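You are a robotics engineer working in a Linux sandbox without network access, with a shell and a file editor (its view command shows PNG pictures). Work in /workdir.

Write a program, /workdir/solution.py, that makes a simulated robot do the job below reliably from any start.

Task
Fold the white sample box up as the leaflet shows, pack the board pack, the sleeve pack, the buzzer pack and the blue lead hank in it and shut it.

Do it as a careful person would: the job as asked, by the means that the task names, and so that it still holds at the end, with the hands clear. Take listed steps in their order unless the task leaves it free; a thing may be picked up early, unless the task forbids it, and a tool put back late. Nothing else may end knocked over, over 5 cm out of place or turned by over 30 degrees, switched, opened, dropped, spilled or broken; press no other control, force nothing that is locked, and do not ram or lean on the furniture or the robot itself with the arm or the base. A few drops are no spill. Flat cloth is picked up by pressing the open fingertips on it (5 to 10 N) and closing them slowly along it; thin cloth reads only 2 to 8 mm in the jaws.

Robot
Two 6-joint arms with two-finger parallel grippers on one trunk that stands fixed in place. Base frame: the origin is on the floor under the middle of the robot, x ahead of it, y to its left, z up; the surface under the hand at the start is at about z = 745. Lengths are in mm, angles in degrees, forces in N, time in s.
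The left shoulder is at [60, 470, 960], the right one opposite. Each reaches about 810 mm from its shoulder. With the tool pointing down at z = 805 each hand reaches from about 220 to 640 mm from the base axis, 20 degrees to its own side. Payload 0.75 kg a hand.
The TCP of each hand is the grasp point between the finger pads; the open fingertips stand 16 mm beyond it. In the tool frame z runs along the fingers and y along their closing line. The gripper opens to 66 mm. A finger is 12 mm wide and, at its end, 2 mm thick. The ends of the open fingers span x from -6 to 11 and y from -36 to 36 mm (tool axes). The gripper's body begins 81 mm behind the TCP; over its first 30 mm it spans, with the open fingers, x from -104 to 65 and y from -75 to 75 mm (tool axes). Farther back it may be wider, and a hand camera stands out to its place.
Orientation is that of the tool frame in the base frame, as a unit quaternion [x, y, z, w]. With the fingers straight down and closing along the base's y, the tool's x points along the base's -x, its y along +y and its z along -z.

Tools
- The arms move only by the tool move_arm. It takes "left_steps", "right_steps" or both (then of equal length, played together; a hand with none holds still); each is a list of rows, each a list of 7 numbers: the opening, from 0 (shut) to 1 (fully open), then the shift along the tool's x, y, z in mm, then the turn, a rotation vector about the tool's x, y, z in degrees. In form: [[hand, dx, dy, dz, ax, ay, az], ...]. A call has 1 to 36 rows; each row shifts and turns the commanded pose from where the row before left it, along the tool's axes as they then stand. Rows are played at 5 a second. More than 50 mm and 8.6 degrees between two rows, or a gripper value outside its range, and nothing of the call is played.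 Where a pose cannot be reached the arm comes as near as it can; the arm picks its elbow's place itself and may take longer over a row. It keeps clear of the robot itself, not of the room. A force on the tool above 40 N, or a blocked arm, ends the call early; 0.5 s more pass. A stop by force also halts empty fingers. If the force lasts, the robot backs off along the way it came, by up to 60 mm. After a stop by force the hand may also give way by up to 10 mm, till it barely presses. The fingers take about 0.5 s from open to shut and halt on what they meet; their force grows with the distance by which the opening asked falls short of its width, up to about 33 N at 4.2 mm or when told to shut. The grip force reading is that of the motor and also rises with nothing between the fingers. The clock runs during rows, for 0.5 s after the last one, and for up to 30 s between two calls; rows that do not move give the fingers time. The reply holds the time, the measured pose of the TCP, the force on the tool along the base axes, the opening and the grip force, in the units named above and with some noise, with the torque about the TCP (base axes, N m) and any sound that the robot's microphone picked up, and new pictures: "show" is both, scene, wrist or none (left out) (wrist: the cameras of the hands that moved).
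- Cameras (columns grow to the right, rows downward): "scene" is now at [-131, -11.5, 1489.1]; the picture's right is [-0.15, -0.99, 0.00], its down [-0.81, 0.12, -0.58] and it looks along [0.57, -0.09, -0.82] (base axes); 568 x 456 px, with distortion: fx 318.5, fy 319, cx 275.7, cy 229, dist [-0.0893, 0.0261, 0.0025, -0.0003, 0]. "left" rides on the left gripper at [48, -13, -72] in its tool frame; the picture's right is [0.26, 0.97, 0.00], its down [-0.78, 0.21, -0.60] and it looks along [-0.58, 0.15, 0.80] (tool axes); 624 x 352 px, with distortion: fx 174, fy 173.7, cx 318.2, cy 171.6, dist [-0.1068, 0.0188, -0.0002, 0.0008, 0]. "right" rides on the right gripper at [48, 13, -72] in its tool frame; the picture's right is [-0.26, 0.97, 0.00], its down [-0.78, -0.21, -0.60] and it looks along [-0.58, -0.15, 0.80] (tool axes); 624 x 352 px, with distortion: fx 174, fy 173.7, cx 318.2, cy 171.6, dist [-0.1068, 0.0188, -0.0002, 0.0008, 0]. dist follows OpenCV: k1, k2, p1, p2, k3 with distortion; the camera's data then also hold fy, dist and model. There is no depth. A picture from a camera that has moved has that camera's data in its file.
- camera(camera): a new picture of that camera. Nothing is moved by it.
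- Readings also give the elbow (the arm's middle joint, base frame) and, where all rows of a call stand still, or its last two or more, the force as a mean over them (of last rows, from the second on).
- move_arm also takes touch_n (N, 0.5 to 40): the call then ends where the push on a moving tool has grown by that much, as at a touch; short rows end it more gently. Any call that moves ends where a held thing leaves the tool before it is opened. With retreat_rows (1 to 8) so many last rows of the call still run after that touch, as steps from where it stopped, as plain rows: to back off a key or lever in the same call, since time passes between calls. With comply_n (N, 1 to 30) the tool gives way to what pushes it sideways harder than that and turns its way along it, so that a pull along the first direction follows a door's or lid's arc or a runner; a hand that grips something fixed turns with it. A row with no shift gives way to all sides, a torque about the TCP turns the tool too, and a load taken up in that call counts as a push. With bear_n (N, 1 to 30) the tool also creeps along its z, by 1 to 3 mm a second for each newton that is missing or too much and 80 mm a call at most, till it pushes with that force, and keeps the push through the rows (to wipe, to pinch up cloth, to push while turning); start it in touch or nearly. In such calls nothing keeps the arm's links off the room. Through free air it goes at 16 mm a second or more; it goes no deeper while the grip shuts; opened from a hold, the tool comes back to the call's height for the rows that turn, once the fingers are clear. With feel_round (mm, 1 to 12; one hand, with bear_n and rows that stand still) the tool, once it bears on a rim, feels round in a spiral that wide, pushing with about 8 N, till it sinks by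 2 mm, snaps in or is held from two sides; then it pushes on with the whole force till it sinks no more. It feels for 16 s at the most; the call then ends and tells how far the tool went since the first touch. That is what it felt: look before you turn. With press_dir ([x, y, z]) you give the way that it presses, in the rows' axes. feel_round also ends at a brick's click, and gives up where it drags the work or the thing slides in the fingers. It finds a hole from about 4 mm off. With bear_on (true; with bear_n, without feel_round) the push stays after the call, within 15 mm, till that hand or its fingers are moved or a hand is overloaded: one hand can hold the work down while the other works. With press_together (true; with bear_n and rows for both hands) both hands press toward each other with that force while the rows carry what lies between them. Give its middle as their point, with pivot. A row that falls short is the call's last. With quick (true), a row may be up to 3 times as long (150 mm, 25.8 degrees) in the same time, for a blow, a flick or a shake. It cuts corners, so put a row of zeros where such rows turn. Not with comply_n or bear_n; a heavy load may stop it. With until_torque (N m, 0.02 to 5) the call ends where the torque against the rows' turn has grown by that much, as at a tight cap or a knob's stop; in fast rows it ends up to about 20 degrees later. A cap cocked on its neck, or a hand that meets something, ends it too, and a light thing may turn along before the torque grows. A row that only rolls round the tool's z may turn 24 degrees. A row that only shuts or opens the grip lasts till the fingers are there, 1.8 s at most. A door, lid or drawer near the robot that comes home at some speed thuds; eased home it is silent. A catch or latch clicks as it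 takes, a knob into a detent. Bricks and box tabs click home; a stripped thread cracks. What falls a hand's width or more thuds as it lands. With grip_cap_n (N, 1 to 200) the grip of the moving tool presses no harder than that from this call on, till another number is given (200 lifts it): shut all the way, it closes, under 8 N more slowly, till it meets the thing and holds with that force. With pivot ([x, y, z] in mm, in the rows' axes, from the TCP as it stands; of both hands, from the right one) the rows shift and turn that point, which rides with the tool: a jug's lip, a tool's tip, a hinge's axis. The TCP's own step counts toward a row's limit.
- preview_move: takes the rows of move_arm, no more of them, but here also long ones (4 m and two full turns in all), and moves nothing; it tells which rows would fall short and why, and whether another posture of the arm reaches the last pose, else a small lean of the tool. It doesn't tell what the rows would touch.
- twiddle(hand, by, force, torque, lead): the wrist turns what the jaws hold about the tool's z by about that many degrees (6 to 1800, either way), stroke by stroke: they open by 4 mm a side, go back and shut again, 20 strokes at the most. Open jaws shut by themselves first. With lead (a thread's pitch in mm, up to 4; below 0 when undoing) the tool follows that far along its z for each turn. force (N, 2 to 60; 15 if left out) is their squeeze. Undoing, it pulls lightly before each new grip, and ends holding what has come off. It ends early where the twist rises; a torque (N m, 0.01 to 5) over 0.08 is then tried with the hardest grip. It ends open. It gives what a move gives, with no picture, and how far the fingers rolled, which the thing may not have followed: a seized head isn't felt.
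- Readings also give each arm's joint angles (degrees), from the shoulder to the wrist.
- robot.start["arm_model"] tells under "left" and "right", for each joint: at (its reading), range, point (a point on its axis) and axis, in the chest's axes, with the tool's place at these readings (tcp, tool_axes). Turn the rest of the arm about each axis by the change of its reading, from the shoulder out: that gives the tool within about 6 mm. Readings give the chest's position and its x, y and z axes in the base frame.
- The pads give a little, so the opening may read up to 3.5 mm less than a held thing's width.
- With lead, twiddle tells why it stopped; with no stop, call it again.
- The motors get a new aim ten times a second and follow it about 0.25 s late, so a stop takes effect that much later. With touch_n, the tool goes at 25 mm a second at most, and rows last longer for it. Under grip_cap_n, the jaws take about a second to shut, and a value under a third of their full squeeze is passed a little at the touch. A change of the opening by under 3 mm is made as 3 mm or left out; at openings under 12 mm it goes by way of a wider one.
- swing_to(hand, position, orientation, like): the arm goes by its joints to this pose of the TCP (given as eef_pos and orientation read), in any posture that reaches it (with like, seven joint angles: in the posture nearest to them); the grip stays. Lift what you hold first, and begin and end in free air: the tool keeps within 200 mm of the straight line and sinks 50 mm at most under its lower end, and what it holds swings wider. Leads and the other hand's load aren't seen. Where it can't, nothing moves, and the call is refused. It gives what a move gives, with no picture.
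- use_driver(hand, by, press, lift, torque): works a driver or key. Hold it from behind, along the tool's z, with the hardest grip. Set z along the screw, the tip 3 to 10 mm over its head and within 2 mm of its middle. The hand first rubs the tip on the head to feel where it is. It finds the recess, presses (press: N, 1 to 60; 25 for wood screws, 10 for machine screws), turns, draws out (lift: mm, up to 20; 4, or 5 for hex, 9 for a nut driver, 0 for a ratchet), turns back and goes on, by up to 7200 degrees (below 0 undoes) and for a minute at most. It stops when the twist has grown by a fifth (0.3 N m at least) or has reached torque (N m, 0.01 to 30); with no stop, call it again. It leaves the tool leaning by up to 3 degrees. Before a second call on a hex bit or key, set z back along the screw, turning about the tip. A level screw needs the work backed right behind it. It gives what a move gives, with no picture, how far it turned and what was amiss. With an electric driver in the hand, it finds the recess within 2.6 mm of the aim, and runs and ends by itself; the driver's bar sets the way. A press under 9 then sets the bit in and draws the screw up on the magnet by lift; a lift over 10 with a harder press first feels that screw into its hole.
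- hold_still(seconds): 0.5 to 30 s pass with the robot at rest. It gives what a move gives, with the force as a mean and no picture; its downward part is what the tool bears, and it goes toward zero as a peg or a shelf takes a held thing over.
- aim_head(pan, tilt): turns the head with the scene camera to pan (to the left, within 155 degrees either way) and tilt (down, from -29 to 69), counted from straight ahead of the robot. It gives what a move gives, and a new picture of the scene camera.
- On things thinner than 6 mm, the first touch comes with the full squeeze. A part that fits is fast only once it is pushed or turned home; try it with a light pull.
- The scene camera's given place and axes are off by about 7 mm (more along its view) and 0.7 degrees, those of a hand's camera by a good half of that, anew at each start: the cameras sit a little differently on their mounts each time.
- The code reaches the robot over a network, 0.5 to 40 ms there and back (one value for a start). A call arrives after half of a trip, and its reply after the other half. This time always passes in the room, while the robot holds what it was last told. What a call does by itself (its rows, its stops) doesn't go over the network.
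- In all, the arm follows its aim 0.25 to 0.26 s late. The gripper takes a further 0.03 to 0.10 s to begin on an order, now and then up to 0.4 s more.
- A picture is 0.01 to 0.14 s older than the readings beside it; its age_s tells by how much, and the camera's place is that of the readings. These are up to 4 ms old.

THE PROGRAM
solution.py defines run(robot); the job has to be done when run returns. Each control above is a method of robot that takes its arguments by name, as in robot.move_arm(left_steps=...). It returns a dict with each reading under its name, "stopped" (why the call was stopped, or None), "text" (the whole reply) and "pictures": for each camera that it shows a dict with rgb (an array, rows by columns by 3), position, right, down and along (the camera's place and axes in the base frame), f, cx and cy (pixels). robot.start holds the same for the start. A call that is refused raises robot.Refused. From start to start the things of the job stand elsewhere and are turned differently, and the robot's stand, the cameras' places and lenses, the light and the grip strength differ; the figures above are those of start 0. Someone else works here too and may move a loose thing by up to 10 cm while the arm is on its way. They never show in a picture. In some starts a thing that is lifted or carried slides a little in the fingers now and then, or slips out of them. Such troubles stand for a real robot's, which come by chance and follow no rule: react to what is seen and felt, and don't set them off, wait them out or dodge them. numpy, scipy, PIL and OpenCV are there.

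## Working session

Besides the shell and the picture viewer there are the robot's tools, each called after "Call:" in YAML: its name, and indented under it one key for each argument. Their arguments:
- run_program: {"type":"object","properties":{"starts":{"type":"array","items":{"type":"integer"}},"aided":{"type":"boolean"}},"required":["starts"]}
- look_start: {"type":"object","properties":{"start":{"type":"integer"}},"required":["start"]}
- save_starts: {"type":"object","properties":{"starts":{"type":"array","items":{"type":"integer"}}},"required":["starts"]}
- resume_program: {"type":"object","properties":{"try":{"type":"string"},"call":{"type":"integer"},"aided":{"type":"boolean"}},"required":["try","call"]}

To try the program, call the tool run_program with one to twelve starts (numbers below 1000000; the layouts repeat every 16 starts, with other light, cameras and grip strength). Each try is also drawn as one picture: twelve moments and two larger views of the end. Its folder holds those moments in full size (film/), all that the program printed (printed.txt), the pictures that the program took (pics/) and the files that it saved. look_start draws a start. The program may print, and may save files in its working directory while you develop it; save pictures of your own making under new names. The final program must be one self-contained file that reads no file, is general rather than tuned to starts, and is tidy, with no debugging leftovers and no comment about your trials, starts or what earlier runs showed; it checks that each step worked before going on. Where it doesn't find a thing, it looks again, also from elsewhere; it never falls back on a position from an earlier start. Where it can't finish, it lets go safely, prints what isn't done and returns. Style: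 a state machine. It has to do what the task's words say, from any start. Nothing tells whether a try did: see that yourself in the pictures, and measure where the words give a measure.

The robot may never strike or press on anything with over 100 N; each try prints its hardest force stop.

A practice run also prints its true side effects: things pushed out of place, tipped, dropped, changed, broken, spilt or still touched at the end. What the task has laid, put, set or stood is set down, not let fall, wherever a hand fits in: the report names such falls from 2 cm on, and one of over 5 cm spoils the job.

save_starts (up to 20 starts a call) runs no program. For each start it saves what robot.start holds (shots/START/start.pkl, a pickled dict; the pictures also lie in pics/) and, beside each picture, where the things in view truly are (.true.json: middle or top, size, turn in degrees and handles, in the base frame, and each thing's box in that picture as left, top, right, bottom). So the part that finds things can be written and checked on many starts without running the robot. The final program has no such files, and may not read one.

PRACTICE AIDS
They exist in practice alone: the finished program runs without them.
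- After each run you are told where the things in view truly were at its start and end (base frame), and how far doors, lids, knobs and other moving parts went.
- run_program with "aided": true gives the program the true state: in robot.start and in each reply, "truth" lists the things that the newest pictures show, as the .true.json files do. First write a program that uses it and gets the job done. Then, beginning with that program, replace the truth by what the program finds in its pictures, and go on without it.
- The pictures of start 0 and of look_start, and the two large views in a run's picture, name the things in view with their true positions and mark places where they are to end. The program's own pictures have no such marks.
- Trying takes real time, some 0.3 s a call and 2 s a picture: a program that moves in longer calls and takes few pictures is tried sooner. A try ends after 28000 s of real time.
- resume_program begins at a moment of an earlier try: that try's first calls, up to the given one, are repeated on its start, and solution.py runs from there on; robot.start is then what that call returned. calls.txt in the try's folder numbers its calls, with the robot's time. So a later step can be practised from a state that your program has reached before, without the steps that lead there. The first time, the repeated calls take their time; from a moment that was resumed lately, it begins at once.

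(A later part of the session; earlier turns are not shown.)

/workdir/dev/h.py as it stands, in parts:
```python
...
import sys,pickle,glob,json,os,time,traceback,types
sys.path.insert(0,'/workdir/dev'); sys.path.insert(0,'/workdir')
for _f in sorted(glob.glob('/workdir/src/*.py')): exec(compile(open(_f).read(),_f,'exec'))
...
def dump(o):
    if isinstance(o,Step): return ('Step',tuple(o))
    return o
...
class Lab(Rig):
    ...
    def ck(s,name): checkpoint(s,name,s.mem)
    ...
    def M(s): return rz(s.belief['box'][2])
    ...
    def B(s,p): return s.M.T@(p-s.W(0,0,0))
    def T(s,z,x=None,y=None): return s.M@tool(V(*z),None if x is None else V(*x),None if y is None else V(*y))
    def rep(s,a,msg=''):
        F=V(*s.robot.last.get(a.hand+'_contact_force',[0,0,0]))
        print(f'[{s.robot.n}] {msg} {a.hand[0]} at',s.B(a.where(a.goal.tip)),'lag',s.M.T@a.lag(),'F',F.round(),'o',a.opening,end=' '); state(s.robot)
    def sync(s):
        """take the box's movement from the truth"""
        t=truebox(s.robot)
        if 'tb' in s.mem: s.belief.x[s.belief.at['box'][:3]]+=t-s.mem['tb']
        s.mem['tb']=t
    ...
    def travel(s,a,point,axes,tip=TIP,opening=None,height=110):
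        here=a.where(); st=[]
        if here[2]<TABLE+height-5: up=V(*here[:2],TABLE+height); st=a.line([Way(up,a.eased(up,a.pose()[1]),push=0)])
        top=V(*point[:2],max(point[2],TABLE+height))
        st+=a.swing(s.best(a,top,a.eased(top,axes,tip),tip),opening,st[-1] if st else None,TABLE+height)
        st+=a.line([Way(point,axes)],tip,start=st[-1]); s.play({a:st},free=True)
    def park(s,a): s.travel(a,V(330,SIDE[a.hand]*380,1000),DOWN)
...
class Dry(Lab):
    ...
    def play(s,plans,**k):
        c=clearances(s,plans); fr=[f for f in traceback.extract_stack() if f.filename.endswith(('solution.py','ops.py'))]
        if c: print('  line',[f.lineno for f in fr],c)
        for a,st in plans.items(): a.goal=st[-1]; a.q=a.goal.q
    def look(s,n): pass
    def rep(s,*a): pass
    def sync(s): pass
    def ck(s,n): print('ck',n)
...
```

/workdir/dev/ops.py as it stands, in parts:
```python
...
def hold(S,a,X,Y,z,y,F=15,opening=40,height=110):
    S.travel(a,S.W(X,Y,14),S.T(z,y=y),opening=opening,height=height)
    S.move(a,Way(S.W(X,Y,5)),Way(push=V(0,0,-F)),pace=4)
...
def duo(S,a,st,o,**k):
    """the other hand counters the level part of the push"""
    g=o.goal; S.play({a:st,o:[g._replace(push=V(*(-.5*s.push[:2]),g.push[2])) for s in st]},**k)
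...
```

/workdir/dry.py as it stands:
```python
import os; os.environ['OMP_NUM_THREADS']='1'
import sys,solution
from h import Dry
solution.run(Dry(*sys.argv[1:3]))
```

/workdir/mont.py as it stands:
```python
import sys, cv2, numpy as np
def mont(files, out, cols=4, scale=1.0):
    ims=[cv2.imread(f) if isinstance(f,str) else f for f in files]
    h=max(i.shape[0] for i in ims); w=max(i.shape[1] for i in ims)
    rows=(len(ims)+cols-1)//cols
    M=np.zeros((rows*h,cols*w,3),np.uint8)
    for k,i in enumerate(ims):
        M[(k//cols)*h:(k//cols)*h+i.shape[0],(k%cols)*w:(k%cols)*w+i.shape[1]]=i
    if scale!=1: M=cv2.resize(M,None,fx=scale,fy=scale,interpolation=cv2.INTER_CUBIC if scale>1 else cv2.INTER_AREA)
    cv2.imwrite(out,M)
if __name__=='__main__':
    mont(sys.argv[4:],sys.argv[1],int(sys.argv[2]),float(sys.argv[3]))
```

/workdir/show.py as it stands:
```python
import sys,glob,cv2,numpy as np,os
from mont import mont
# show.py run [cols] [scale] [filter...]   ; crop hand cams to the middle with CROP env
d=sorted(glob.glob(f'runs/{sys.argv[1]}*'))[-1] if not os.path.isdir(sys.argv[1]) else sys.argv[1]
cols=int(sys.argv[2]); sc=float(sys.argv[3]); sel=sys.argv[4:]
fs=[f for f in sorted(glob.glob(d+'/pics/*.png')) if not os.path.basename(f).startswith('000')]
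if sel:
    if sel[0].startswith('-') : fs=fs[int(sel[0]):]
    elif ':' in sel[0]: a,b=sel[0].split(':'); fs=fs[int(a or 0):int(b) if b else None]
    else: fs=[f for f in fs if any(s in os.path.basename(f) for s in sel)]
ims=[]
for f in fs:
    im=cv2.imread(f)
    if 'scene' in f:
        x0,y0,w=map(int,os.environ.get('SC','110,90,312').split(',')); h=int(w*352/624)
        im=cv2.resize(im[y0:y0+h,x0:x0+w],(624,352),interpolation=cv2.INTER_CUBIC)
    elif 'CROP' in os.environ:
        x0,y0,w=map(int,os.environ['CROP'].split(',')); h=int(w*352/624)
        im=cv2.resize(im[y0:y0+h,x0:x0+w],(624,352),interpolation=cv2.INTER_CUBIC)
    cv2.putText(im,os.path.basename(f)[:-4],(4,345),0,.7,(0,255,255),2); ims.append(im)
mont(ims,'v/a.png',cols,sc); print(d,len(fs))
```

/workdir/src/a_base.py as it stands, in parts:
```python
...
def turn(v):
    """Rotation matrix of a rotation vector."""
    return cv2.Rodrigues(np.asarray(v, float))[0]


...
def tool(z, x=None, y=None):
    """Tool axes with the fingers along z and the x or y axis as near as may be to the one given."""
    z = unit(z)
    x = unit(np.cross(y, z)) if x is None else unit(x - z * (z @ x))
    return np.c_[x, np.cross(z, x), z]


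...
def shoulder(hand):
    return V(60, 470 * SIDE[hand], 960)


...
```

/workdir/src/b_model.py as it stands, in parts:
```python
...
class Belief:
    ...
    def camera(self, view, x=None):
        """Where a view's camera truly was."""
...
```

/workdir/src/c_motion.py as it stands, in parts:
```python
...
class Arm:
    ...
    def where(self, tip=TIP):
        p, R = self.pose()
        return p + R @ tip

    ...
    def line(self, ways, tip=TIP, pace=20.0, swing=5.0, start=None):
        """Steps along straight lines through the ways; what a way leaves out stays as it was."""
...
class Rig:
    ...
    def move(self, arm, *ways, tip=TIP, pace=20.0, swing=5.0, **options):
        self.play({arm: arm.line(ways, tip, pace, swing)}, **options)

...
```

Call:
resume_program:
  try: "012_start9"
  call: 25
  aided: true

```text
start 9: the program ran to its end; ended at 288 s after 65 calls; force stops 0; side effects: kit box inner is still touched; picture: runs/020_start9/film.png
truly, at the start (base frame, mm): white sample box middle [397.0, 111.0, 746.0], turned 10.0 degrees; board pack middle [413.0, -224.0, 755.0], turned -66.0 degrees; white sample box inside top [397.0, 112.0, 748.0], turned 10.0 degrees; sleeve pack middle [294.0, -170.0, 754.0], turned -55.0 degrees; buzzer pack middle [607.0, -235.0, 754.0], turned 80.0 degrees; blue lead hank middle [438.0, -137.0, 755.0], turned 149.0 degrees; white sample box left side middle [287.0, 90.0, 746.0], turned to -0.0 degrees (shut 90.0, open 0.0); white sample box left front ear middle [306.0, -13.0, 746.0], turned to -0.0 degrees (shut 90.0, open 0.0); white sample box left back ear middle [268.0, 193.0, 746.0], turned to 0.0 degrees (shut 90.0, open 0.0); white sample box front wall middle [416.0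, 8.0, 746.0], turned to -0.0 degrees (shut 90.0, open 0.0); white sample box wall top middle [421.0, -21.0, 746.0], turned to -0.0 degrees (shut 90.0, open 0.0); white sample box inner wall middle [426.0, -49.0, 746.0], turned to -0.0 degrees (shut 90.0, open 0.0); white sample box back wall middle [378.0, 214.0, 746.0], turned to -0.0 degrees (shut 90.0, open 0.0); white sample box right side middle [507.0, 131.0, 746.0], turned to -0.0 degrees (shut 90.0, open 0.0); white sample box left lid wing middle [260.0, 296.0, 746.0], turned to 0.0 degrees (shut 90.0, open 0.0); white sample box right front ear middle [526.0, 28.0, 746.0], turned to -0.0 degrees (shut 90.0, open 0.0)
truly, at the end (base frame, mm): white sample box middle [380.0, 198.0, 747.0], turned 0.0 degrees; board pack middle [413.0, -224.0, 755.0], turned -66.0 degrees; white sample box inside top [380.0, 199.0, 749.0], turned 0.0 degrees; sleeve pack middle [294.0, -170.0, 754.0], turned -55.0 degrees; buzzer pack middle [607.0, -235.0, 754.0], turned 80.0 degrees; blue lead hank middle [438.0, -137.0, 755.0], turned 149.0 degrees; white sample box inner wall middle [380.0, 36.0, 746.0], turned to 0.5 degrees (shut 90.0, open 0.0); white sample box wall top middle [380.0, 64.0, 746.0], turned to 0.5 degrees (shut 90.0, open 0.0); white sample box front wall middle [380.0, 93.0, 747.0], turned to -1.2 degrees (shut 90.0, open 0.0); white sample box left front ear middle [268.0, 93.0, 748.0], turned to 0.6 degrees (shut 90.0, open 0.0); white sample box right front ear middle [446.0, 121.0, 780.0], turned to 87.3 degrees (shut 90.0, open 0.0); white sample box left side middle [268.0, 198.0, 747.0], turned to 0.1 degrees (shut 90.0, open 0.0); white sample box right side middle [474.0, 198.0, 772.0],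 turned to 74.1 degrees (shut 90.0, open 0.0); white sample box right back ear middle [446.0, 274.0, 779.0], turned to 88.7 degrees (shut 90.0, open 0.0); white sample box back wall middle [380.0, 302.0, 747.0], turned to 0.1 degrees (shut 90.0, open 0.0); white sample box left back ear middle [268.0, 302.0, 747.0], turned to 0.6 degrees (shut 90.0, open 0.0)
truly, parts that move: white sample box left side turns from 90 (shut) to 0 (open) degrees: -0 at the start, -0 to 0.1 on the way, 0.1 at the end; white sample box left front ear turns from 90 (shut) to 0 (open) degrees: -0 at the start, -0 to 0.6 on the way, 0.6 at the end; white sample box left back ear turns from 90 (shut) to 0 (open) degrees: 0 at the start, 0 to 0.7 on the way, 0.6 at the end; white sample box front wall turns from 90 (shut) to 0 (open) degrees: -0 at the start, -2.8 to 0.6 on the way, -1.2 at the end; white sample box wall top turns from 90 (shut) to 0 (open) degrees: -0 at the start, -0.2 to 0.9 on the way, 0.5 at the end; white sample box inner wall turns from 90 (shut) to 0 (open) degrees: -0 at the start, -0 to 1.8 on the way, 0.5 at the end; white sample box back wall turns from 90 (shut) to 0 (open) degrees: -0 at the start, -0.9 to 0.6 on the way, 0.1 at the end; white sample box right side turns from 90 (shut) to 0 (open) degrees: -0 at the start, -0 to 124.2 on the way, 74.1 at the end
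lbe=0.7 rs?=73.9 rbe?=88.8
[72] grip l at [-87.8 107.6  28.6] lag [ 1.3  0.2 -0.6] F [ 0. -0.  6.] o 0.0 | box [382.0, 197.0, 747.0] 0.0 0 lbe=0.7 rs?=73.9 rbe?=88.8
[73] twist l at [-69.1  49.8  28.1] lag [-0.  -0.9 -0.1] F [ 8. -8. -6.] o 0.0 | box [382.0, 197.0, 747.0] 0.0 0 lbe=0.7 rs?=73.9 rbe=88.8
[74] held l at [-69.1  49.8  28.1] lag [-0.  -0.9 -0.1] F [ 4. -3. -5.] o 0.0 | box [382.0, 197.0, 747.0] 0.0 0 lbe=0.7 rs?=73.9 rbe=88.8
[75] free l at [-53.5  76.8  74.2] lag [-1.   0.1 -1.2] F [-1.  1. -8.] o 20.0 | box [382.0, 197.0, 747.0] 0.0 0 lbe=0.7 rs?=73.9 rbe=88.8
== checkpoint ear-11: call 76 t=233.5
[77] rfe at 1 l at [  86.2 -118.2   25.8] lag [ 0.3 -0.6  2.2] F [ 2. -1.  4.] o 36.0 | box [382.0, 197.0, 747.0] 0.0 0 lbe?=0.7 rs=73.9 rbe=88.8
[78] grip l at [  86.8 -117.9   24.7] lag [-0.3 -0.9  3.3] F [ 8. -8.  5.] o 2.0 | box [381.0, 197.0, 747.0] 0.0 1 lfe=0.5 lbe?=0.7 fw=0.6 bw=-0.9 rs=89.9 rfe=-0.8 rbe=88.8
[79] twist l at [ 62.6 -39.7  27.9] lag [ 0.4 -0.1  0.1] F [-12.   8.   0.] o 2.0 | box [381.0, 197.0, 749.0] 0.0 0 lfe=0.6 lbe=0.7 fw=-2.8 top=0.9 in=1.8 bw=-0.5 rs=89.5 rfe=146.1 rbe=88.7
[80] held l at [ 62.6 -39.7  27.9] lag [ 0.4 -0.1  0.1] F [-6.  4.  3.] o 2.0 | box [381.0, 197.0, 748.0] 0.0 0 lfe=0.6 lbe=0.7 fw=-1.6 top=0.8 in=0.7 rs=89.2 rfe=146.4 rbe=88.7
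[81] free l at [ 43.7 -77.   73.4] lag [-0.2 -0.3 -0.4] F [ 1.  1. -7.] o 19.9 | box [380.0, 198.0, 747.0] 0.0 0 lfe=0.6 lbe=0.7 fw=-1.3 top=0.5 in=0.5 rs=74.1 rfe=87.4 rbe=88.7
== checkpoint ear1-1: call 82 t=260.2
[83] lfe at -1 l at [ -86.  -107.1   29.2] lag [-0.5 -0.7 -1.2] F [ 2. -2.  5.] o 35.8 | box [380.0, 198.0, 747.0] 0.0 0 lfe=0.6 lbe=0.7 fw=-1.3 top=0.5 in=0.5 rs=74.1 rfe=87.3 rbe=88.7
[84] grip l at [ -86.7 -106.2   26.7] lag [ 0.2 -1.6  1.3] F [-1.  2.  4.] o 0.0 | box [380.0, 198.0, 747.0] 0.0 0 lfe=0.6 lbe=0.7 fw=-1.3 top=0.5 in=0.5 rs=74.1 rfe=87.3 rbe=88.7
[85] twist l at [-68.  -49.5  29. ] lag [-1.1  0.5 -1. ] F [  9. -10.  -6.] o 0.0 | box [380.0, 198.0, 747.0] 0.0 0 lfe=0.6 lbe=0.7 fw=-1.3 top=0.5 in=0.5 rs=74.1 rfe=87.3 rbe=88.7
[86] held l at [-68.  -49.5  29. ] lag [-1.1  0.5 -1. ] F [ 4. -6. -6.] o 0.0 | box [380.0, 198.0, 747.0] 0.0 0 lfe=0.6 lbe=0.6 fw=-1.2 top=0.5 in=0.5 rs=74.1 rfe=87.3 rbe=88.7
[87] free l at [-53.6 -77.7  74.1] lag [-0.9  0.8 -1.1] F [ 0.  1. -8.] o 20.0 | box [380.0, 198.0, 747.0] 0.0 0 lfe=0.6 lbe=0.6 fw=-1.2 top=0.5 in=0.5 rs=74.1 rfe=87.3 rbe=88.7
== checkpoint ear-1-1: call 88 t=286.9
== checkpoint ears: call 90 t=287.9
```

```bash
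cd /workdir && head -40 runs/020_start9/printed.txt | cut -c1-200; python3 show.py 020 3 0.8
```

```text
resumed /workdir/runs/012_start9/ck.pkl calib
[30] slid l at [47.2 12.8  5.4] lag [ 4.6  1.  -0.4] F [-5. -0. 12.] o 50.3 | box [404.0, 134.0, 746.0] 9.0 0 
[34] down r at [-146.6  -39.9    0.6] lag [ 0.6 -0.1 -0.6] F [ 5. 11. 13.] o 65.7 | box [404.0, 134.0, 746.0] 9.0 0 
[35] edge r at [-136.4  -38.4    0.7] lag [-1.6 -1.6 -0.1] F [-23. -22.   5.] o 66.1 | box [404.0, 134.0, 746.0] 9.0 0 
[36] lift r at [-108.2  -51.7   24.4] lag [-23.9  11.7   0.2] F [-1.  1. -8.] o 65.9 | box [404.0, 134.0, 746.0] 9.0 0 
[37] let r at [-144.1  -39.4    4.2] lag [-0.9 -0.6 -0.6] F [ -5. -12.   5.] o 65.9 | box [404.0, 134.0, 746.0] 9.0 0 
[38] over r at [-56.9 -44.6  28. ] lag [-5.2  4.6  1.8] F [-12. -21.   3.] o 30.0 | box [404.0, 134.0, 746.0] 9.0 0 
[39] held r at [-56.9 -44.6  28. ] lag [-5.2  4.6  1.8] F [-3. -6.  2.] o 30.0 | box [404.0, 134.0, 746.0] 9.0 0 
[40] free r at [-107.4  -39.1   75.3] lag [-0.6 -0.9 -0.3] F [-0. -0. -8.] o 30.0 | box [404.0, 134.0, 746.0] 9.0 0 
== checkpoint side1: call 41 t=113.2
[44] slid l at [23.   2.   5.2] lag [-0.2  1.9 -0.2] F [13. -9. 11.] o 50.7 | box [393.0, 140.0, 746.0] 6.0 0 
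[50] down l at [144.4 -20.2  -1.9] lag [1.6 0.2 1.9] F [-1.  1.  7.] o 65.9 | box [390.0, 142.0, 746.0] 6.0 0 
[51] edge l at [133.4 -19.   -1.7] lag [ 4.6 -1.  -0.1] F [28. -7.  5.] o 65.9 | box [390.0, 142.0, 746.0] 6.0 0 
[52] lift l at [127.6 -18.8  22.6] lag [ 4.4 -1.2 -0.5] F [26. -8. -6.] o 65.9 | box [390.0, 142.0, 746.0] 6.0 0 rs=28.4
[53] let l at [145.8 -19.2  -0.6] lag [-0.8 -0.8  1.7] F [ 2. -0.  4.] o 65.9 | box [390.0, 142.0, 746.0] 6.0 0 rs=7.8
[54] over l at [ 62.3 -21.2  30.9] lag [-0.1  1.2 -3.6] F [ 18. -10.  -3.] o 30.7 | box [389.0, 141.0, 746.0] 6.0 0 rs=124.2
[55] held l at [ 62.3 -21.2  30.9] lag [-0.1  1.2 -3.6] F [ 8. -3. -2.] o 30.7 | box [389.0, 141.0, 746.0] 6.0 0 rs=124.2
[56] free l at [109.3 -19.9  74.3] lag [-1.3 -0.1  0.7] F [ 1. -0. -7.] o 30.0 | box [389.0, 141.0, 746.0] 6.0 0 rs=73.7
== checkpoint side2: call 57 t=166.8
[63] slid r at [ -39.7 -117.2    5.6] lag [ 3.2 -1.  -0.6] F [ 0. -1. 15.] o 60.1 | box [380.0, 197.0, 747.0] 0.0 0 rs=72.9
[65] rbe at 1 l at [ 87.1 118.4  29.7] lag [-0.6  0.4 -1.7] F [ 2. -1.  5.] o 36.0 | box [380.0, 197.0, 747.0] 0.0 0 rs=72.9
[66] grip l at [ 87.8 118.8  28.9] lag [-1.3  0.  -0.9] F [ 4. -1. 10.] o 2.0 | box [381.0, 197.0, 747.0] 0.0 1 fw=-2.2 top=0.4 in=1.2 bw=0.6 rs=88.7
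[67] twist l at [64.1 40.7 29.5] lag [-1.1 -1.  -1.5] F [-12.  10.   5.] o 2.0 | box [381.0, 197.0, 747.0] 0.0 0 rs=91.1 rbe=148.1
[68] held l at [64.1 40.7 29.5] lag [-1.1 -1.  -1.5] F [-6.  4.  6.] o 2.0 | box [382.0, 197.0, 746.0] -1.0 0 rs=90.6 rbe=148.8
[69] free l at [44.3 78.8 73. ] lag [-0.8 -1.5 -0. ] F [-1. -0. -7.] o 19.9 | box [382.0, 197.0, 747.0] 0.0 0 rs=73.9 rbe=88.8
== checkpoint ear11: call 70 t=206.8
[71] lbe at -1 l at [-87.2 106.9  30.4] lag [ 0.7  0.9 -2.4] F [ 2. -2.  5.] o 35.8 | box [382.0, 197.0, 747.0] 0.0 0 lbe=0.7 rs?=73.9 rbe?=88.8
[72] grip l at [-87.8 107.6  28.6] lag [ 1.3  0.2 -0.6] F [ 0. -0.  6.] o 0.0 | box [382.0, 197.0, 747.0] 0.0 0 lbe=0.7 rs?=73.9 rbe?=88.8
[73] twist l at [-69.1  49.8  28.1] lag [-0.  -0.9 -0.1] F [ 8. -8. -6.] o 0.0 | box [382.0, 197.0, 747.0] 0.0 0 lbe=0.7 rs?=73.9 rbe=88.8
[74] held l at [-69.1  49.8  28.1] lag [-0.  -0.9 -0.1] F [ 4. -3. -5.] o 0.0 | box [382.0, 197.0, 747.0] 0.0 0 lbe=0.7 rs?=73.9 rbe=88.8
[75] free l at [-53.5  76.8  74.2] lag [-1.   0.1 -1.2] F [-1.  1. -8.] o 20.0 | box [382.0, 197.0, 747.0] 0.0 0 lbe=0.7 rs?=73.9 rbe=88.8
== checkpoint ear-11: call 76 t=233.5
[77] rfe at 1 l at [  86.2 -118.2   25.8] lag [ 0.3 -0.6  2.2] F [ 2. -1.  4.] o 36.0 | box [382.0, 197.0, 747.0] 0.0 0 lbe?=0.7 rs=73.9 rbe=88.8
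[78] grip l at [  86.8 -117.9   24.7] lag [-0.3 -0.9  3.3] F [ 8. -8.  5.] o 2.0 | box [381.0, 197.0, 747.0] 0.0 1 lfe=0.5 lbe?=0.7 fw=0.6 bw=-0.9 rs=89.9 rfe=-0.8 rbe=88.8
[79] twist l at [ 62.6 -39.7  27.9] lag [ 0.4 -0.1  0.1] F [-12.   8.   0.] o 2.0 | box [381.0, 197.0, 749.0] 0.0 0 lfe=0.6 lbe=0.7 fw=-2.8 top=0.9 in=1.8 bw=-0.5 rs=89.5 rfe=146.1 rbe=88.7
[80] held l at [ 62.6 -39.7  27.9] lag [ 0.4 -0.1  0.1] F [-6.  4.  3.] o 2.0 | box [381.0, 197.0, 748.0] 0.0 0 lfe=0.6 lbe=0.7 fw=-1.6 top=0.8 in=0.7 rs=89.2 rfe=146.4 rbe=88.7
[81] free l at [ 43.7 -77.   73.4] lag [-0.2 -0.3 -0.4] F [ 1.  1. -7.] o 19.9 | box [380.0, 198.0, 747.0] 0.0 0 lfe=0.6 lbe=0.7 fw=-1.3 top=0.5 in=0.5 rs=74.1 rfe=87.4 rbe=88.7
== checkpoint ear1-1: call 82 t=260.2
[83] lfe at -1 l at [ -86.  -107.1   29.2] lag [-0.5 -0.7 -1.2] F [ 2. -2.  5.] o 35.8 | box [380.0, 198.0, 747.0] 0.0 0 lfe=0.6 lbe=0.7 fw=-1.3 top=0.5 in=0.5 rs=74.1 rfe=87.3 rbe=88.7
[84] grip l at [ -86.7 -106.2   26.7] lag [ 0.2 -1.6  1.3] F [-1.  2.  4.] o 0.0 | box [380.0, 198.0, 747.0] 0.0 0 lfe=0.6 lbe=0.7 fw=-1.3 top=0.5 in=0.5 rs=74.1 rfe=87.3 rbe=88.7
runs/020_start9 9
```

View /workdir/v/a.png

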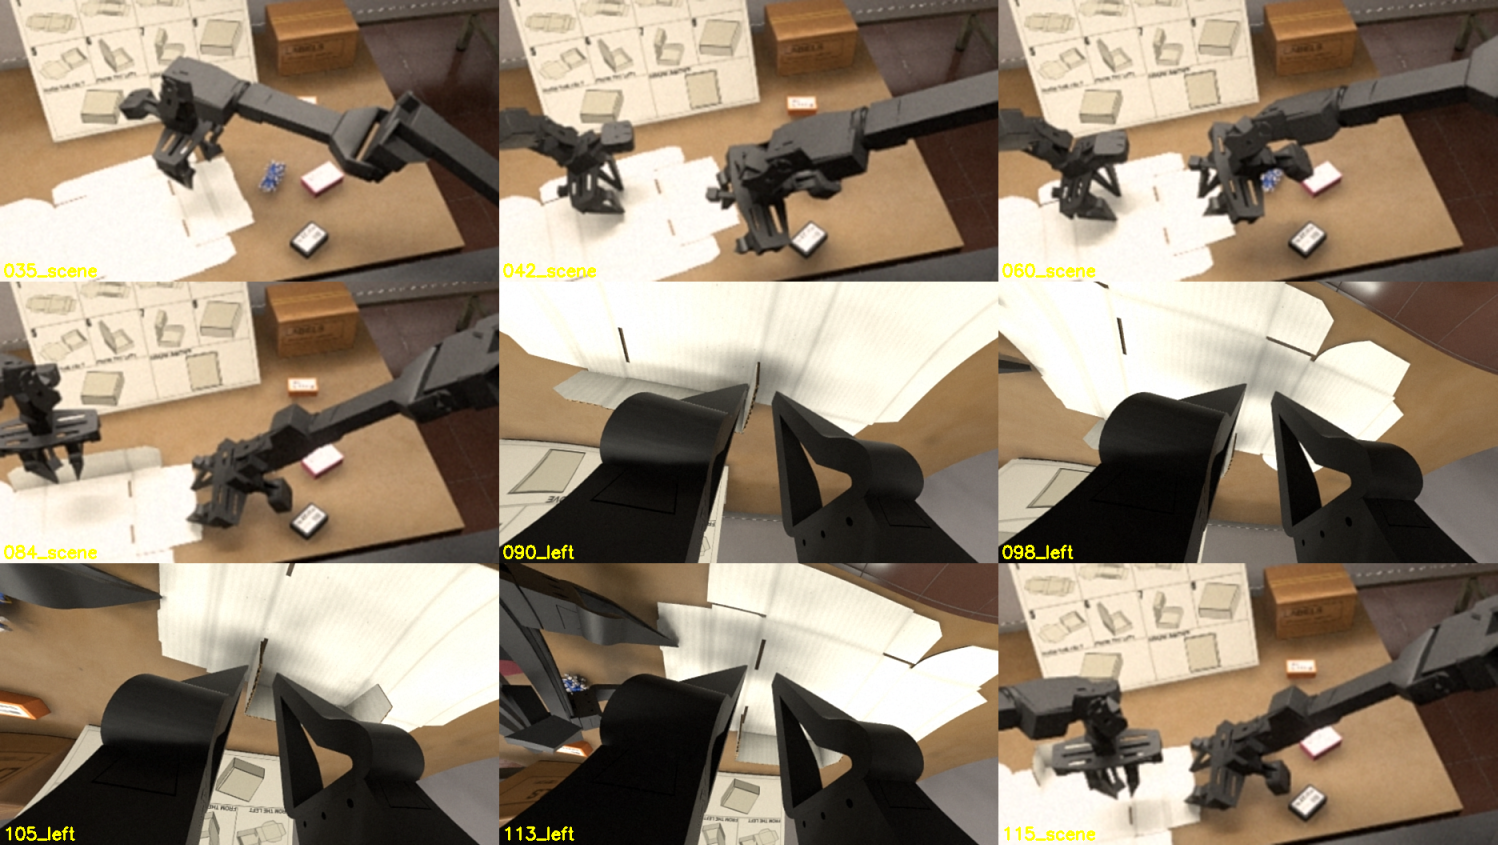

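```bash
cd /workdir && cp solution.py dev/exp20.py && sed -n 25,45p runs/020_start9/calls.txt | cut -c1-150; cat > solution.py <<'E'
import pickle
def run(robot):
    out=[robot.camera(camera=c) for c in ('right','left','scene')]
    pickle.dump((robot.start,out),open('o.pkl','wb'))
E
```

```text
25 61.8 s hold_still
26 61.8 s camera
27 67.2 s move_arm
28 71.3 s move_arm
29 72.9 s move_arm
30 74.6 s move_arm
31 74.6 s camera
32 75.3 s move_arm
33 77.9 s move_arm
34 79.4 s move_arm
35 80.9 s move_arm
36 82.8 s move_arm
37 84.6 s move_arm
38 89.5 s move_arm
39 110.0 s hold_still
40 112.2 s move_arm
41 113.2 s hold_still
42 115.1 s move_arm
43 115.8 s move_arm
44 117.6 s move_arm
45 117.6 s camera
```

Call:
resume_program:
  try: "020_start9"
  call: 35

```text
start 9: the program ran to its end; ended at 81 s after 3 calls; force stops 0; side effects: kit box is still touched; kit box left side is still touched; picture: runs/021_start9/film.png
truly, at the start (base frame, mm): white sample box middle [397.0, 111.0, 746.0], turned 10.0 degrees; board pack middle [413.0, -224.0, 755.0], turned -66.0 degrees; white sample box inside top [397.0, 112.0, 748.0], turned 10.0 degrees; sleeve pack middle [294.0, -170.0, 754.0], turned -55.0 degrees; buzzer pack middle [607.0, -235.0, 754.0], turned 80.0 degrees; blue lead hank middle [438.0, -137.0, 755.0], turned 149.0 degrees; white sample box left side middle [287.0, 90.0, 746.0], turned to -0.0 degrees (shut 90.0, open 0.0); white sample box left front ear middle [306.0, -13.0, 746.0], turned to -0.0 degrees (shut 90.0, open 0.0); white sample box left back ear middle [268.0, 193.0, 746.0], turned to 0.0 degrees (shut 90.0, open 0.0); white sample box front wall middle [416.0, 8.0, 746.0], turned to -0.0 degrees (shut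 90.0, open 0.0); white sample box wall top middle [421.0, -21.0, 746.0], turned to -0.0 degrees (shut 90.0, open 0.0); white sample box inner wall middle [426.0, -49.0, 746.0], turned to -0.0 degrees (shut 90.0, open 0.0); white sample box back wall middle [378.0, 214.0, 746.0], turned to -0.0 degrees (shut 90.0, open 0.0); white sample box right side middle [507.0, 131.0, 746.0], turned to -0.0 degrees (shut 90.0, open 0.0); white sample box left lid wing middle [260.0, 296.0, 746.0], turned to 0.0 degrees (shut 90.0, open 0.0); white sample box right front ear middle [526.0, 28.0, 746.0], turned to -0.0 degrees (shut 90.0, open 0.0)
truly, at the end (base frame, mm): white sample box middle [404.0, 134.0, 746.0], turned 9.0 degrees; board pack middle [413.0, -224.0, 755.0], turned -66.0 degrees; white sample box inside top [404.0, 136.0, 748.0], turned 9.0 degrees; sleeve pack middle [294.0, -170.0, 754.0], turned -55.0 degrees; buzzer pack middle [607.0, -235.0, 754.0], turned 80.0 degrees; blue lead hank middle [438.0, -137.0, 755.0], turned 149.0 degrees; white sample box left side middle [294.0, 115.0, 747.0], turned to 0.0 degrees (shut 90.0, open 0.0); white sample box left front ear middle [311.0, 12.0, 747.0], turned to 0.0 degrees (shut 90.0, open 0.0); white sample box right side middle [515.0, 152.0, 747.0], turned to 0.2 degrees (shut 90.0, open 0.0); white sample box front wall middle [422.0, 31.0, 747.0], turned to 0.0 degrees (shut 90.0, open 0.0); white sample box back wall middle [387.0, 237.0, 746.0], turned to 0.1 degrees (shut 90.0, open 0.0); white sample box right front ear middle [532.0, 49.0, 747.0], turned to 0.0 degrees (shut 90.0, open 0.0); white sample box right back ear middle [498.0, 255.0, 747.0], turned to 0.1 degrees (shut 90.0, open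 0.0); white sample box wall top middle [426.0, 2.0, 747.0], turned to -0.0 degrees (shut 90.0, open 0.0); white sample box left back ear middle [277.0, 218.0, 747.0], turned to 0.2 degrees (shut 90.0, open 0.0); white sample box inner wall middle [431.0, -26.0, 747.0], turned to -0.0 degrees (shut 90.0, open 0.0)
truly, parts that move: white sample box left side turns from 90 (shut) to 0 (open) degrees: -0 at the start, -0 to -0 on the way, 0 at the end; white sample box left front ear turns from 90 (shut) to 0 (open) degrees: -0 at the start, -0 to -0 on the way, 0 at the end; white sample box left back ear turns from 90 (shut) to 0 (open) degrees: 0 at the start, 0 to 0.2 on the way, 0.2 at the end; white sample box front wall turns from 90 (shut) to 0 (open) degrees: -0 at the start, -0 to -0 on the way, 0 at the end; white sample box wall top turns from 90 (shut) to 0 (open) degrees: -0 at the start, -0 to -0 on the way, -0 at the end; white sample box inner wall turns from 90 (shut) to 0 (open) degrees: -0 at the start, -0 to -0 on the way, -0 at the end; white sample box back wall turns from 90 (shut) to 0 (open) degrees: -0 at the start, -0 to 0.1 on the way, 0.1 at the end; white sample box right side turns from 90 (shut) to 0 (open) degrees: -0 at the start, -0 to 0.2 on the way, 0.2 at the end
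```

```bash
cd /workdir && ls runs/021_start9/pics; python3 - <<'E'
import cv2,glob
from mont import mont
fs=sorted(glob.glob('runs/021_start9/pics/*.png'))[-3:]
ims=[]
for f in fs:
    im=cv2.imread(f)
    if 'right' in f: ims.append(cv2.resize(im[60:236,150:462],(936,528),interpolation=cv2.INTER_CUBIC))
    elif 'left' in f: ims.append(cv2.resize(im,(936,528),interpolation=cv2.INTER_CUBIC))
mont(ims,'v/a.png',2,1)
E
```

```text
049_right.json
049_right.png
050_left.json
050_left.png
051_scene.json
051_scene.png
```

View /workdir/v/a.png

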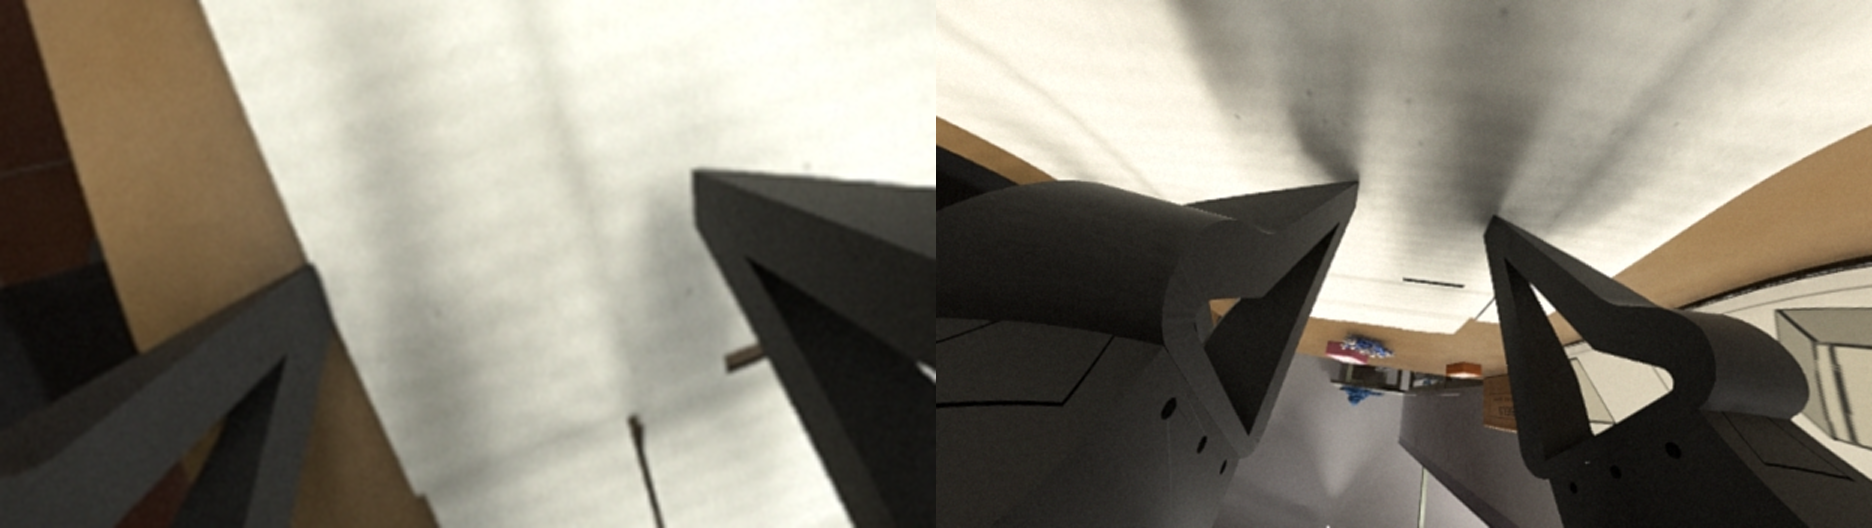

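```bash
cd /workdir && cat > solution.py <<'E'
import sys; sys.path.insert(0,'/workdir/dev')
from ops import *
def attempt(S,L,R,s,al,be,N,step,Y,flip=1,split=False,top=13):
    W=S.W; M=S.M; print('--',L.hand,s,'al',al,'be',be,'N',N,'step',step,'flip',flip)
    A=S.T((-s*al,be,-1),y=(-s*flip,0,0)); FT=V(-6*np.sign(A[2,0]),-33*flip,16)
    S.travel(L,W(s*147,Y,12),A,tip=FT,opening=66,height=30)
    S.move(L,Way(W(s*146,Y,0)),Way(push=V(0,0,-4)),tip=FT,pace=4); z0=S.B(L.where(FT))[2]
    P=lambda a,r=51.5,d=0: W(s*(86.5+r*np.cos(a)+d*np.sin(a)),Y,z0+r*np.sin(a)-d*np.cos(a))
    F=lambda a,N,T: M@V(-s*(N*np.cos(a)+T*np.sin(a)),0,T*np.cos(a)-N*np.sin(a))
    duo(S,L,L.line([Way(W(s*146,Y,z0),push=V(0,0,-1)),Way(P(0)),Way(push=F(0,N/2,-1)),Way(push=F(0,N,-1))],FT,pace=4),R); S.rep(L,f'edge {z0:.1f}')
    w=[Way(P(a),push=F(a,N,min(1,a*4))) for a in rad(np.arange(step/2,top,step))]
    for ww in ([[x] for x in w] if split else [w]):
        duo(S,L,L.line(ww,FT),R); S.rep(L,'lift')
    duo(S,L,L.line([Way(P(rad(12),56),push=0),Way(W(s*147,Y,14))],FT,pace=6),R); S.sync()
@guard
def run(S):
    L,R,b=S.left,S.right,S.belief; W=S.W
    S.travel(R,W(-147,-130,110),S.T((.25,.3,-1),y=(1,0,0)))
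    hold(S,L,40,-15,(0,-.45,-1),(1,0,0),15,50); S.look('scene'); S.sync(); S.ck('held')
    attempt(S,R,L,-1,.25,.3,6,2,-40,split=True,top=8)
    attempt(S,R,L,-1,.25,.3,6,1.5,-40)
    attempt(S,R,L,-1,.25,.3,10,4,-40)
    attempt(S,R,L,-1,.25,.1,8,2,-40)
    attempt(S,R,L,-1,.1,.1,8,2,-40)
    attempt(S,R,L,-1,.35,.1,8,2,-40)
E
python3 dry.py 012 calib | sort | uniq | head -20
```

```text
  line [25, 10, 15] {'r rail-platform': 11}
  line [25, 14, 15] {'r rail-platform': 14}
  line [25, 6] {'r rail-platform': 13}
  line [25, 7] {'r rail-platform': 11}
-- right -1 al 0.1 be 0.1 N 8 step 2 flip 1
-- right -1 al 0.25 be 0.1 N 8 step 2 flip 1
-- right -1 al 0.25 be 0.3 N 10 step 4 flip 1
-- right -1 al 0.25 be 0.3 N 6 step 1.5 flip 1
-- right -1 al 0.25 be 0.3 N 6 step 2 flip 1
-- right -1 al 0.35 be 0.1 N 8 step 2 flip 1
ck held
```

Call:
resume_program:
  try: "012_start9"
  call: 25
  aided: true

```text
start 9: the program ran to its end; ended at 118 s after 38 calls; force stops 0; side effects: kit box is still touched; picture: runs/022_start9/film.png
truly, at the start (base frame, mm): white sample box middle [397.0, 111.0, 746.0], turned 10.0 degrees; board pack middle [413.0, -224.0, 755.0], turned -66.0 degrees; white sample box inside top [397.0, 112.0, 748.0], turned 10.0 degrees; sleeve pack middle [294.0, -170.0, 754.0], turned -55.0 degrees; buzzer pack middle [607.0, -235.0, 754.0], turned 80.0 degrees; blue lead hank middle [438.0, -137.0, 755.0], turned 149.0 degrees; white sample box left side middle [287.0, 90.0, 746.0], turned to -0.0 degrees (shut 90.0, open 0.0); white sample box left front ear middle [306.0, -13.0, 746.0], turned to -0.0 degrees (shut 90.0, open 0.0); white sample box left back ear middle [268.0, 193.0, 746.0], turned to 0.0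 degrees (shut 90.0, open 0.0); white sample box front wall middle [416.0, 8.0, 746.0], turned to -0.0 degrees (shut 90.0, open 0.0); white sample box wall top middle [421.0, -21.0, 746.0], turned to -0.0 degrees (shut 90.0, open 0.0); white sample box inner wall middle [426.0, -49.0, 746.0], turned to -0.0 degrees (shut 90.0, open 0.0); white sample box back wall middle [378.0, 214.0, 746.0], turned to -0.0 degrees (shut 90.0, open 0.0); white sample box right side middle [507.0, 131.0, 746.0], turned to -0.0 degrees (shut 90.0, open 0.0); white sample box left lid wing middle [260.0, 296.0, 746.0], turned to 0.0 degrees (shut 90.0, open 0.0); white sample box right front ear middle [526.0, 28.0, 746.0], turned to -0.0 degrees (shut 90.0, open 0.0)
truly, at the end (base frame, mm): white sample box middle [407.0, 112.0, 746.0], turned 14.0 degrees; board pack middle [413.0, -224.0, 755.0], turned -66.0 degrees; white sample box inside top [407.0, 113.0, 748.0], turned 14.0 degrees; sleeve pack middle [294.0, -170.0, 754.0], turned -55.0 degrees; buzzer pack middle [607.0, -235.0, 754.0], turned 80.0 degrees; blue lead hank middle [438.0, -137.0, 755.0], turned 149.0 degrees; white sample box left side middle [298.0, 85.0, 746.0], turned to 0.0 degrees (shut 90.0, open 0.0); white sample box left front ear middle [323.0, -17.0, 747.0], turned to 0.4 degrees (shut 90.0, open 0.0); white sample box right side middle [516.0, 138.0, 747.0], turned to 0.4 degrees (shut 90.0, open 0.0); white sample box front wall middle [431.0, 10.0, 747.0], turned to 0.7 degrees (shut 90.0, open 0.0); white sample box back wall middle [382.0, 214.0, 746.0], turned to 0.1 degrees (shut 90.0, open 0.0); white sample box wall top middle [438.0, -18.0, 747.0], turned to -0.0 degrees (shut 90.0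, open 0.0); white sample box right front ear middle [540.0, 36.0, 747.0], turned to 0.4 degrees (shut 90.0, open 0.0); white sample box right back ear middle [491.0, 239.0, 747.0], turned to 0.3 degrees (shut 90.0, open 0.0); white sample box left back ear middle [274.0, 187.0, 747.0], turned to 0.2 degrees (shut 90.0, open 0.0); white sample box inner wall middle [445.0, -46.0, 747.0], turned to -0.0 degrees (shut 90.0, open 0.0)
truly, parts that move: white sample box left side turns from 90 (shut) to 0 (open) degrees: -0 at the start, -0 to 5 on the way, 0 at the end; white sample box left front ear turns from 90 (shut) to 0 (open) degrees: -0 at the start, -0 to 0.4 on the way, 0.4 at the end; white sample box left back ear turns from 90 (shut) to 0 (open) degrees: 0 at the start, 0 to 0.2 on the way, 0.2 at the end; white sample box front wall turns from 90 (shut) to 0 (open) degrees: -0 at the start, -0 to 0.8 on the way, 0.7 at the end; white sample box wall top turns from 90 (shut) to 0 (open) degrees: -0 at the start, -0 to -0 on the way, -0 at the end; white sample box inner wall turns from 90 (shut) to 0 (open) degrees: -0 at the start, -0 to -0 on the way, -0 at the end; white sample box back wall turns from 90 (shut) to 0 (open) degrees: -0 at the start, -0 to 0.1 on the way, 0.1 at the end; white sample box right side turns from 90 (shut) to 0 (open) degrees: -0 at the start, -0 to 0.4 on the way, 0.4 at the end
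resumed /workdir/runs/012_start9/ck.pkl calib
== checkpoint held: call 30 t=73.8
-- right -1 al 0.25 be 0.3 N 6 step 2 flip 1
[33] edge 0.5 r at [-136.7  -38.1    0.8] lag [-1.3 -1.9 -0.3] F [-19. -14.   3.] o 65.9 | box [398.0, 110.0, 746.0] 10.0 0 
[34] lift r at [-136.5  -38.     1.1] lag [-1.4 -2.   0.4] F [-14.  -5.  -8.] o 66.1 | box [398.0, 110.0, 746.0] 10.0 0 
[35] lift r at [-136.8  -37.9    1.6] lag [-1.1 -2.1  1.7] F [-15.  -6.  -8.] o 66.1 | box [398.0, 110.0, 746.0] 10.0 0 ls=0.6
[36] lift r at [-136.8  -38.     2. ] lag [-1.  -2.   3.1] F [-14.  -3. -11.] o 65.9 | box [398.0, 110.0, 746.0] 10.0 0 ls=1.1
[37] lift r at [-136.6  -38.1    2.7] lag [-1.1 -1.9  4.1] F [-14.  -3. -10.] o 65.9 | box [398.0, 110.0, 746.0] 11.0 0 ls=2.2
-- right -1 al 0.25 be 0.3 N 6 step 1.5 flip 1
[41] edge 0.6 r at [-136.8  -37.3    1.1] lag [-1.2 -2.7 -0.5] F [-18.  -8.   5.] o 66.1 | box [398.0, 111.0, 746.0] 11.0 0 ls=0.4
[42] lift r at [-111.   -46.4   16.7] lag [-25.7   6.4  -4.7] F [ 2.  3. -8.] o 65.9 | box [398.0, 111.0, 746.0] 11.0 0 
-- right -1 al 0.25 be 0.3 N 10 step 4 flip 1
[46] edge 0.7 r at [-129.6  -40.2    2. ] lag [-8.4  0.2 -1.2] F [-24. -15.   0.] o 66.1 | box [404.0, 109.0, 746.0] 13.0 0 ls=0.6 lfe=0.4 fw=0.8 rs=0.4 rfe=0.4
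[47] lift r at [-102.6  -51.5   13. ] lag [-34.6  11.5  -3.3] F [ 1. -0. -6.] o 65.9 | box [404.0, 110.0, 746.0] 14.0 0 lfe=0.4 fw=0.7 rs=0.4 rfe=0.4
-- right -1 al 0.25 be 0.1 N 8 step 2 flip 1
[51] edge 1.3 r at [-135.8  -38.2    1.6] lag [-2.2 -1.8 -0.4] F [-26. -26.   2.] o 66.1 | box [404.0, 110.0, 746.0] 14.0 0 ls=0.5 lfe=0.4 fw=0.7 rs=0.4 rfe=0.4
[52] lift r at [-134.8  -37.2    3.6] lag [-2.2 -2.8  7.4] F [-15.   0. -10.] o 66.1 | box [405.0, 111.0, 746.0] 13.0 0 ls=2.8 lfe=0.4 fw=0.7 rs=0.4 rfe=0.4
-- right -1 al 0.1 be 0.1 N 8 step 2 flip 1
[56] edge 0.6 r at [-135.7  -36.3    0.9] lag [-2.3 -3.7 -0.3] F [-13.   3.   2.] o 66.1 | box [406.0, 111.0, 746.0] 13.0 0 lfe=0.4 fw=0.7 rs=0.4 rfe=0.4
[57] lift r at [-135.2  -35.8    3.1] lag [-1.9 -4.2  7.4] F [-17.  -4.  -9.] o 66.1 | box [406.0, 111.0, 746.0] 13.0 0 ls=2.3 lfe=0.4 fw=0.7 rs=0.4 rfe=0.4
-- right -1 al 0.35 be 0.1 N 8 step 2 flip 1
[61] edge 1.6 r at [-135.5  -35.2    1.5] lag [-2.5 -4.8  0.1] F [-13.   6.   4.] o 66.1 | box [407.0, 112.0, 746.0] 13.0 0 lfe=0.4 fw=0.7 rs=0.4 rfe=0.4
[62] lift r at [-135.   -35.4    5.8] lag [-2.1 -4.6  5.6] F [-11.  10. -10.] o 66.1 | box [407.0, 112.0, 746.0] 13.0 0 ls=5.0 lfe=0.4 fw=0.7 rs=0.4 rfe=0.4
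```

```bash
cd /workdir
cat >> dev/ops.py <<'E'

class Pinch:
    def __init__(s,S,a,c,u,r,be=0.,flip=1):
        s.S,s.a,s.r,s.flip=S,a,r,flip; s.c=S.W(*c,3); s.u=S.M@V(*u,0); s.ax=np.cross(s.u,EZ)
        away=s.ax*np.sign(s.ax@(s.c-shoulder(a.hand)))
        s.R0=tool(-EZ+be*away,y=flip*s.u); s.cx=-6*np.sign(s.R0[2,0]) if be>.05 else 0
    def tip(s,w): return V(s.cx,-s.flip*w/2,16)
    def R(s,phi): return turn(s.ax*rad(phi))@s.R0
    def steps(s,rows,pace=5):
        """rows: d,z,phi,w,asked opening,down force"""
        st=[]
        for d,z,phi,w,o,F in rows:
            st+=s.a.line([Way(s.c-s.u*d+EZ*(z+2*np.sin(rad(max(0,phi)))),s.R(phi),o,V(0,0,-F))],s.tip(w),pace=pace,start=st[-1] if st else None)
        return st
    def go(s,rows,msg,pace=5,**k): s.S.play({s.a:s.steps(rows,pace)},**k); s.S.rep(s.a,msg)
    def w(s,d,phi,h=0): return d*np.cos(rad(phi))+np.sqrt(s.r**2-min(s.r,d*np.sin(rad(phi))+h)**2)
E
cat > solution.py <<'E'
import sys; sys.path.insert(0,'/workdir/dev')
from ops import *
def fold(S,a,c,u,r,be,flip,N=6,F=16):
    P=Pinch(S,a,c,u,r,be,flip); d=66-r
    S.travel(a,P.c-P.u*(d-6)+EZ*16,P.R(-6),tip=P.tip(66),opening=66,height=70)
    P.go([(d-6,4,-6,66,66,0),(d-6,4,-6,66,66,3),(d+2,4,-6,66,66,2)],'edge',pace=4)
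    d0=d+2
    P.go([(d0,0,-2.4,66,66,4),(d0,0,-2.4,66,66,F)],'seat')
    P.go([(d0,0,-2.4,66,0,F)]*3,'squeeze',grip_cap_n=N,show='wrist')
    for ph in ((1,4,8,12,16,20),(24,28,32,36,40),(44,48,52,55)):
        P.go([(d0,0,p,P.w(d,p),0,F) for p in ph],f'phi {ph[-1]}')
    S.look(a.hand)
    P.go([(d0,0,55,63,63,F),(d0,0,55,66,66,4),(d0-3,4,55,66,66,0),(d0-5,6,0,66,66,0),(d0+2,5,0,66,66,0),(d0+2,0,0,66,66,0),(d0+2,0,0,66,66,F)],'again')
    S.look(a.hand)
    d+=2; d0+=2; h=r*np.sin(rad(32))
    P.go([(d0,0,0,P.w(d,0,h),0,F)]*4,'squeeze')
    for ph in ((4,8,12),(16,20,24),(28,32,36),(40,44,48)):
        P.go([(d0,0,p,min(a.opening,P.w(d,p,h)),18,F) for p in ph],f'phi {ph[-1]}')
    S.look(a.hand); S.look('scene')
    P.go([(d0,0,48,40,40,4),(d0,4,30,60,60,0),(d0,60,0,66,66,0)],'free',pace=10); S.sync()
@guard
def run(S):
    L,R,b=S.left,S.right,S.belief; W=S.W
    S.park(R); S.look('scene'); S.ck('parked')
    fold(S,L,(-86.5,10),(-1,0),51.5,.15,-1); S.ck('a')
    fold(S,L,(86.5,10),(1,0),51.5,.15,1); S.ck('b')
E
python3 dry.py 012 calib | sort | uniq | head -20
```

```text
ck a
ck b
ck parked
```

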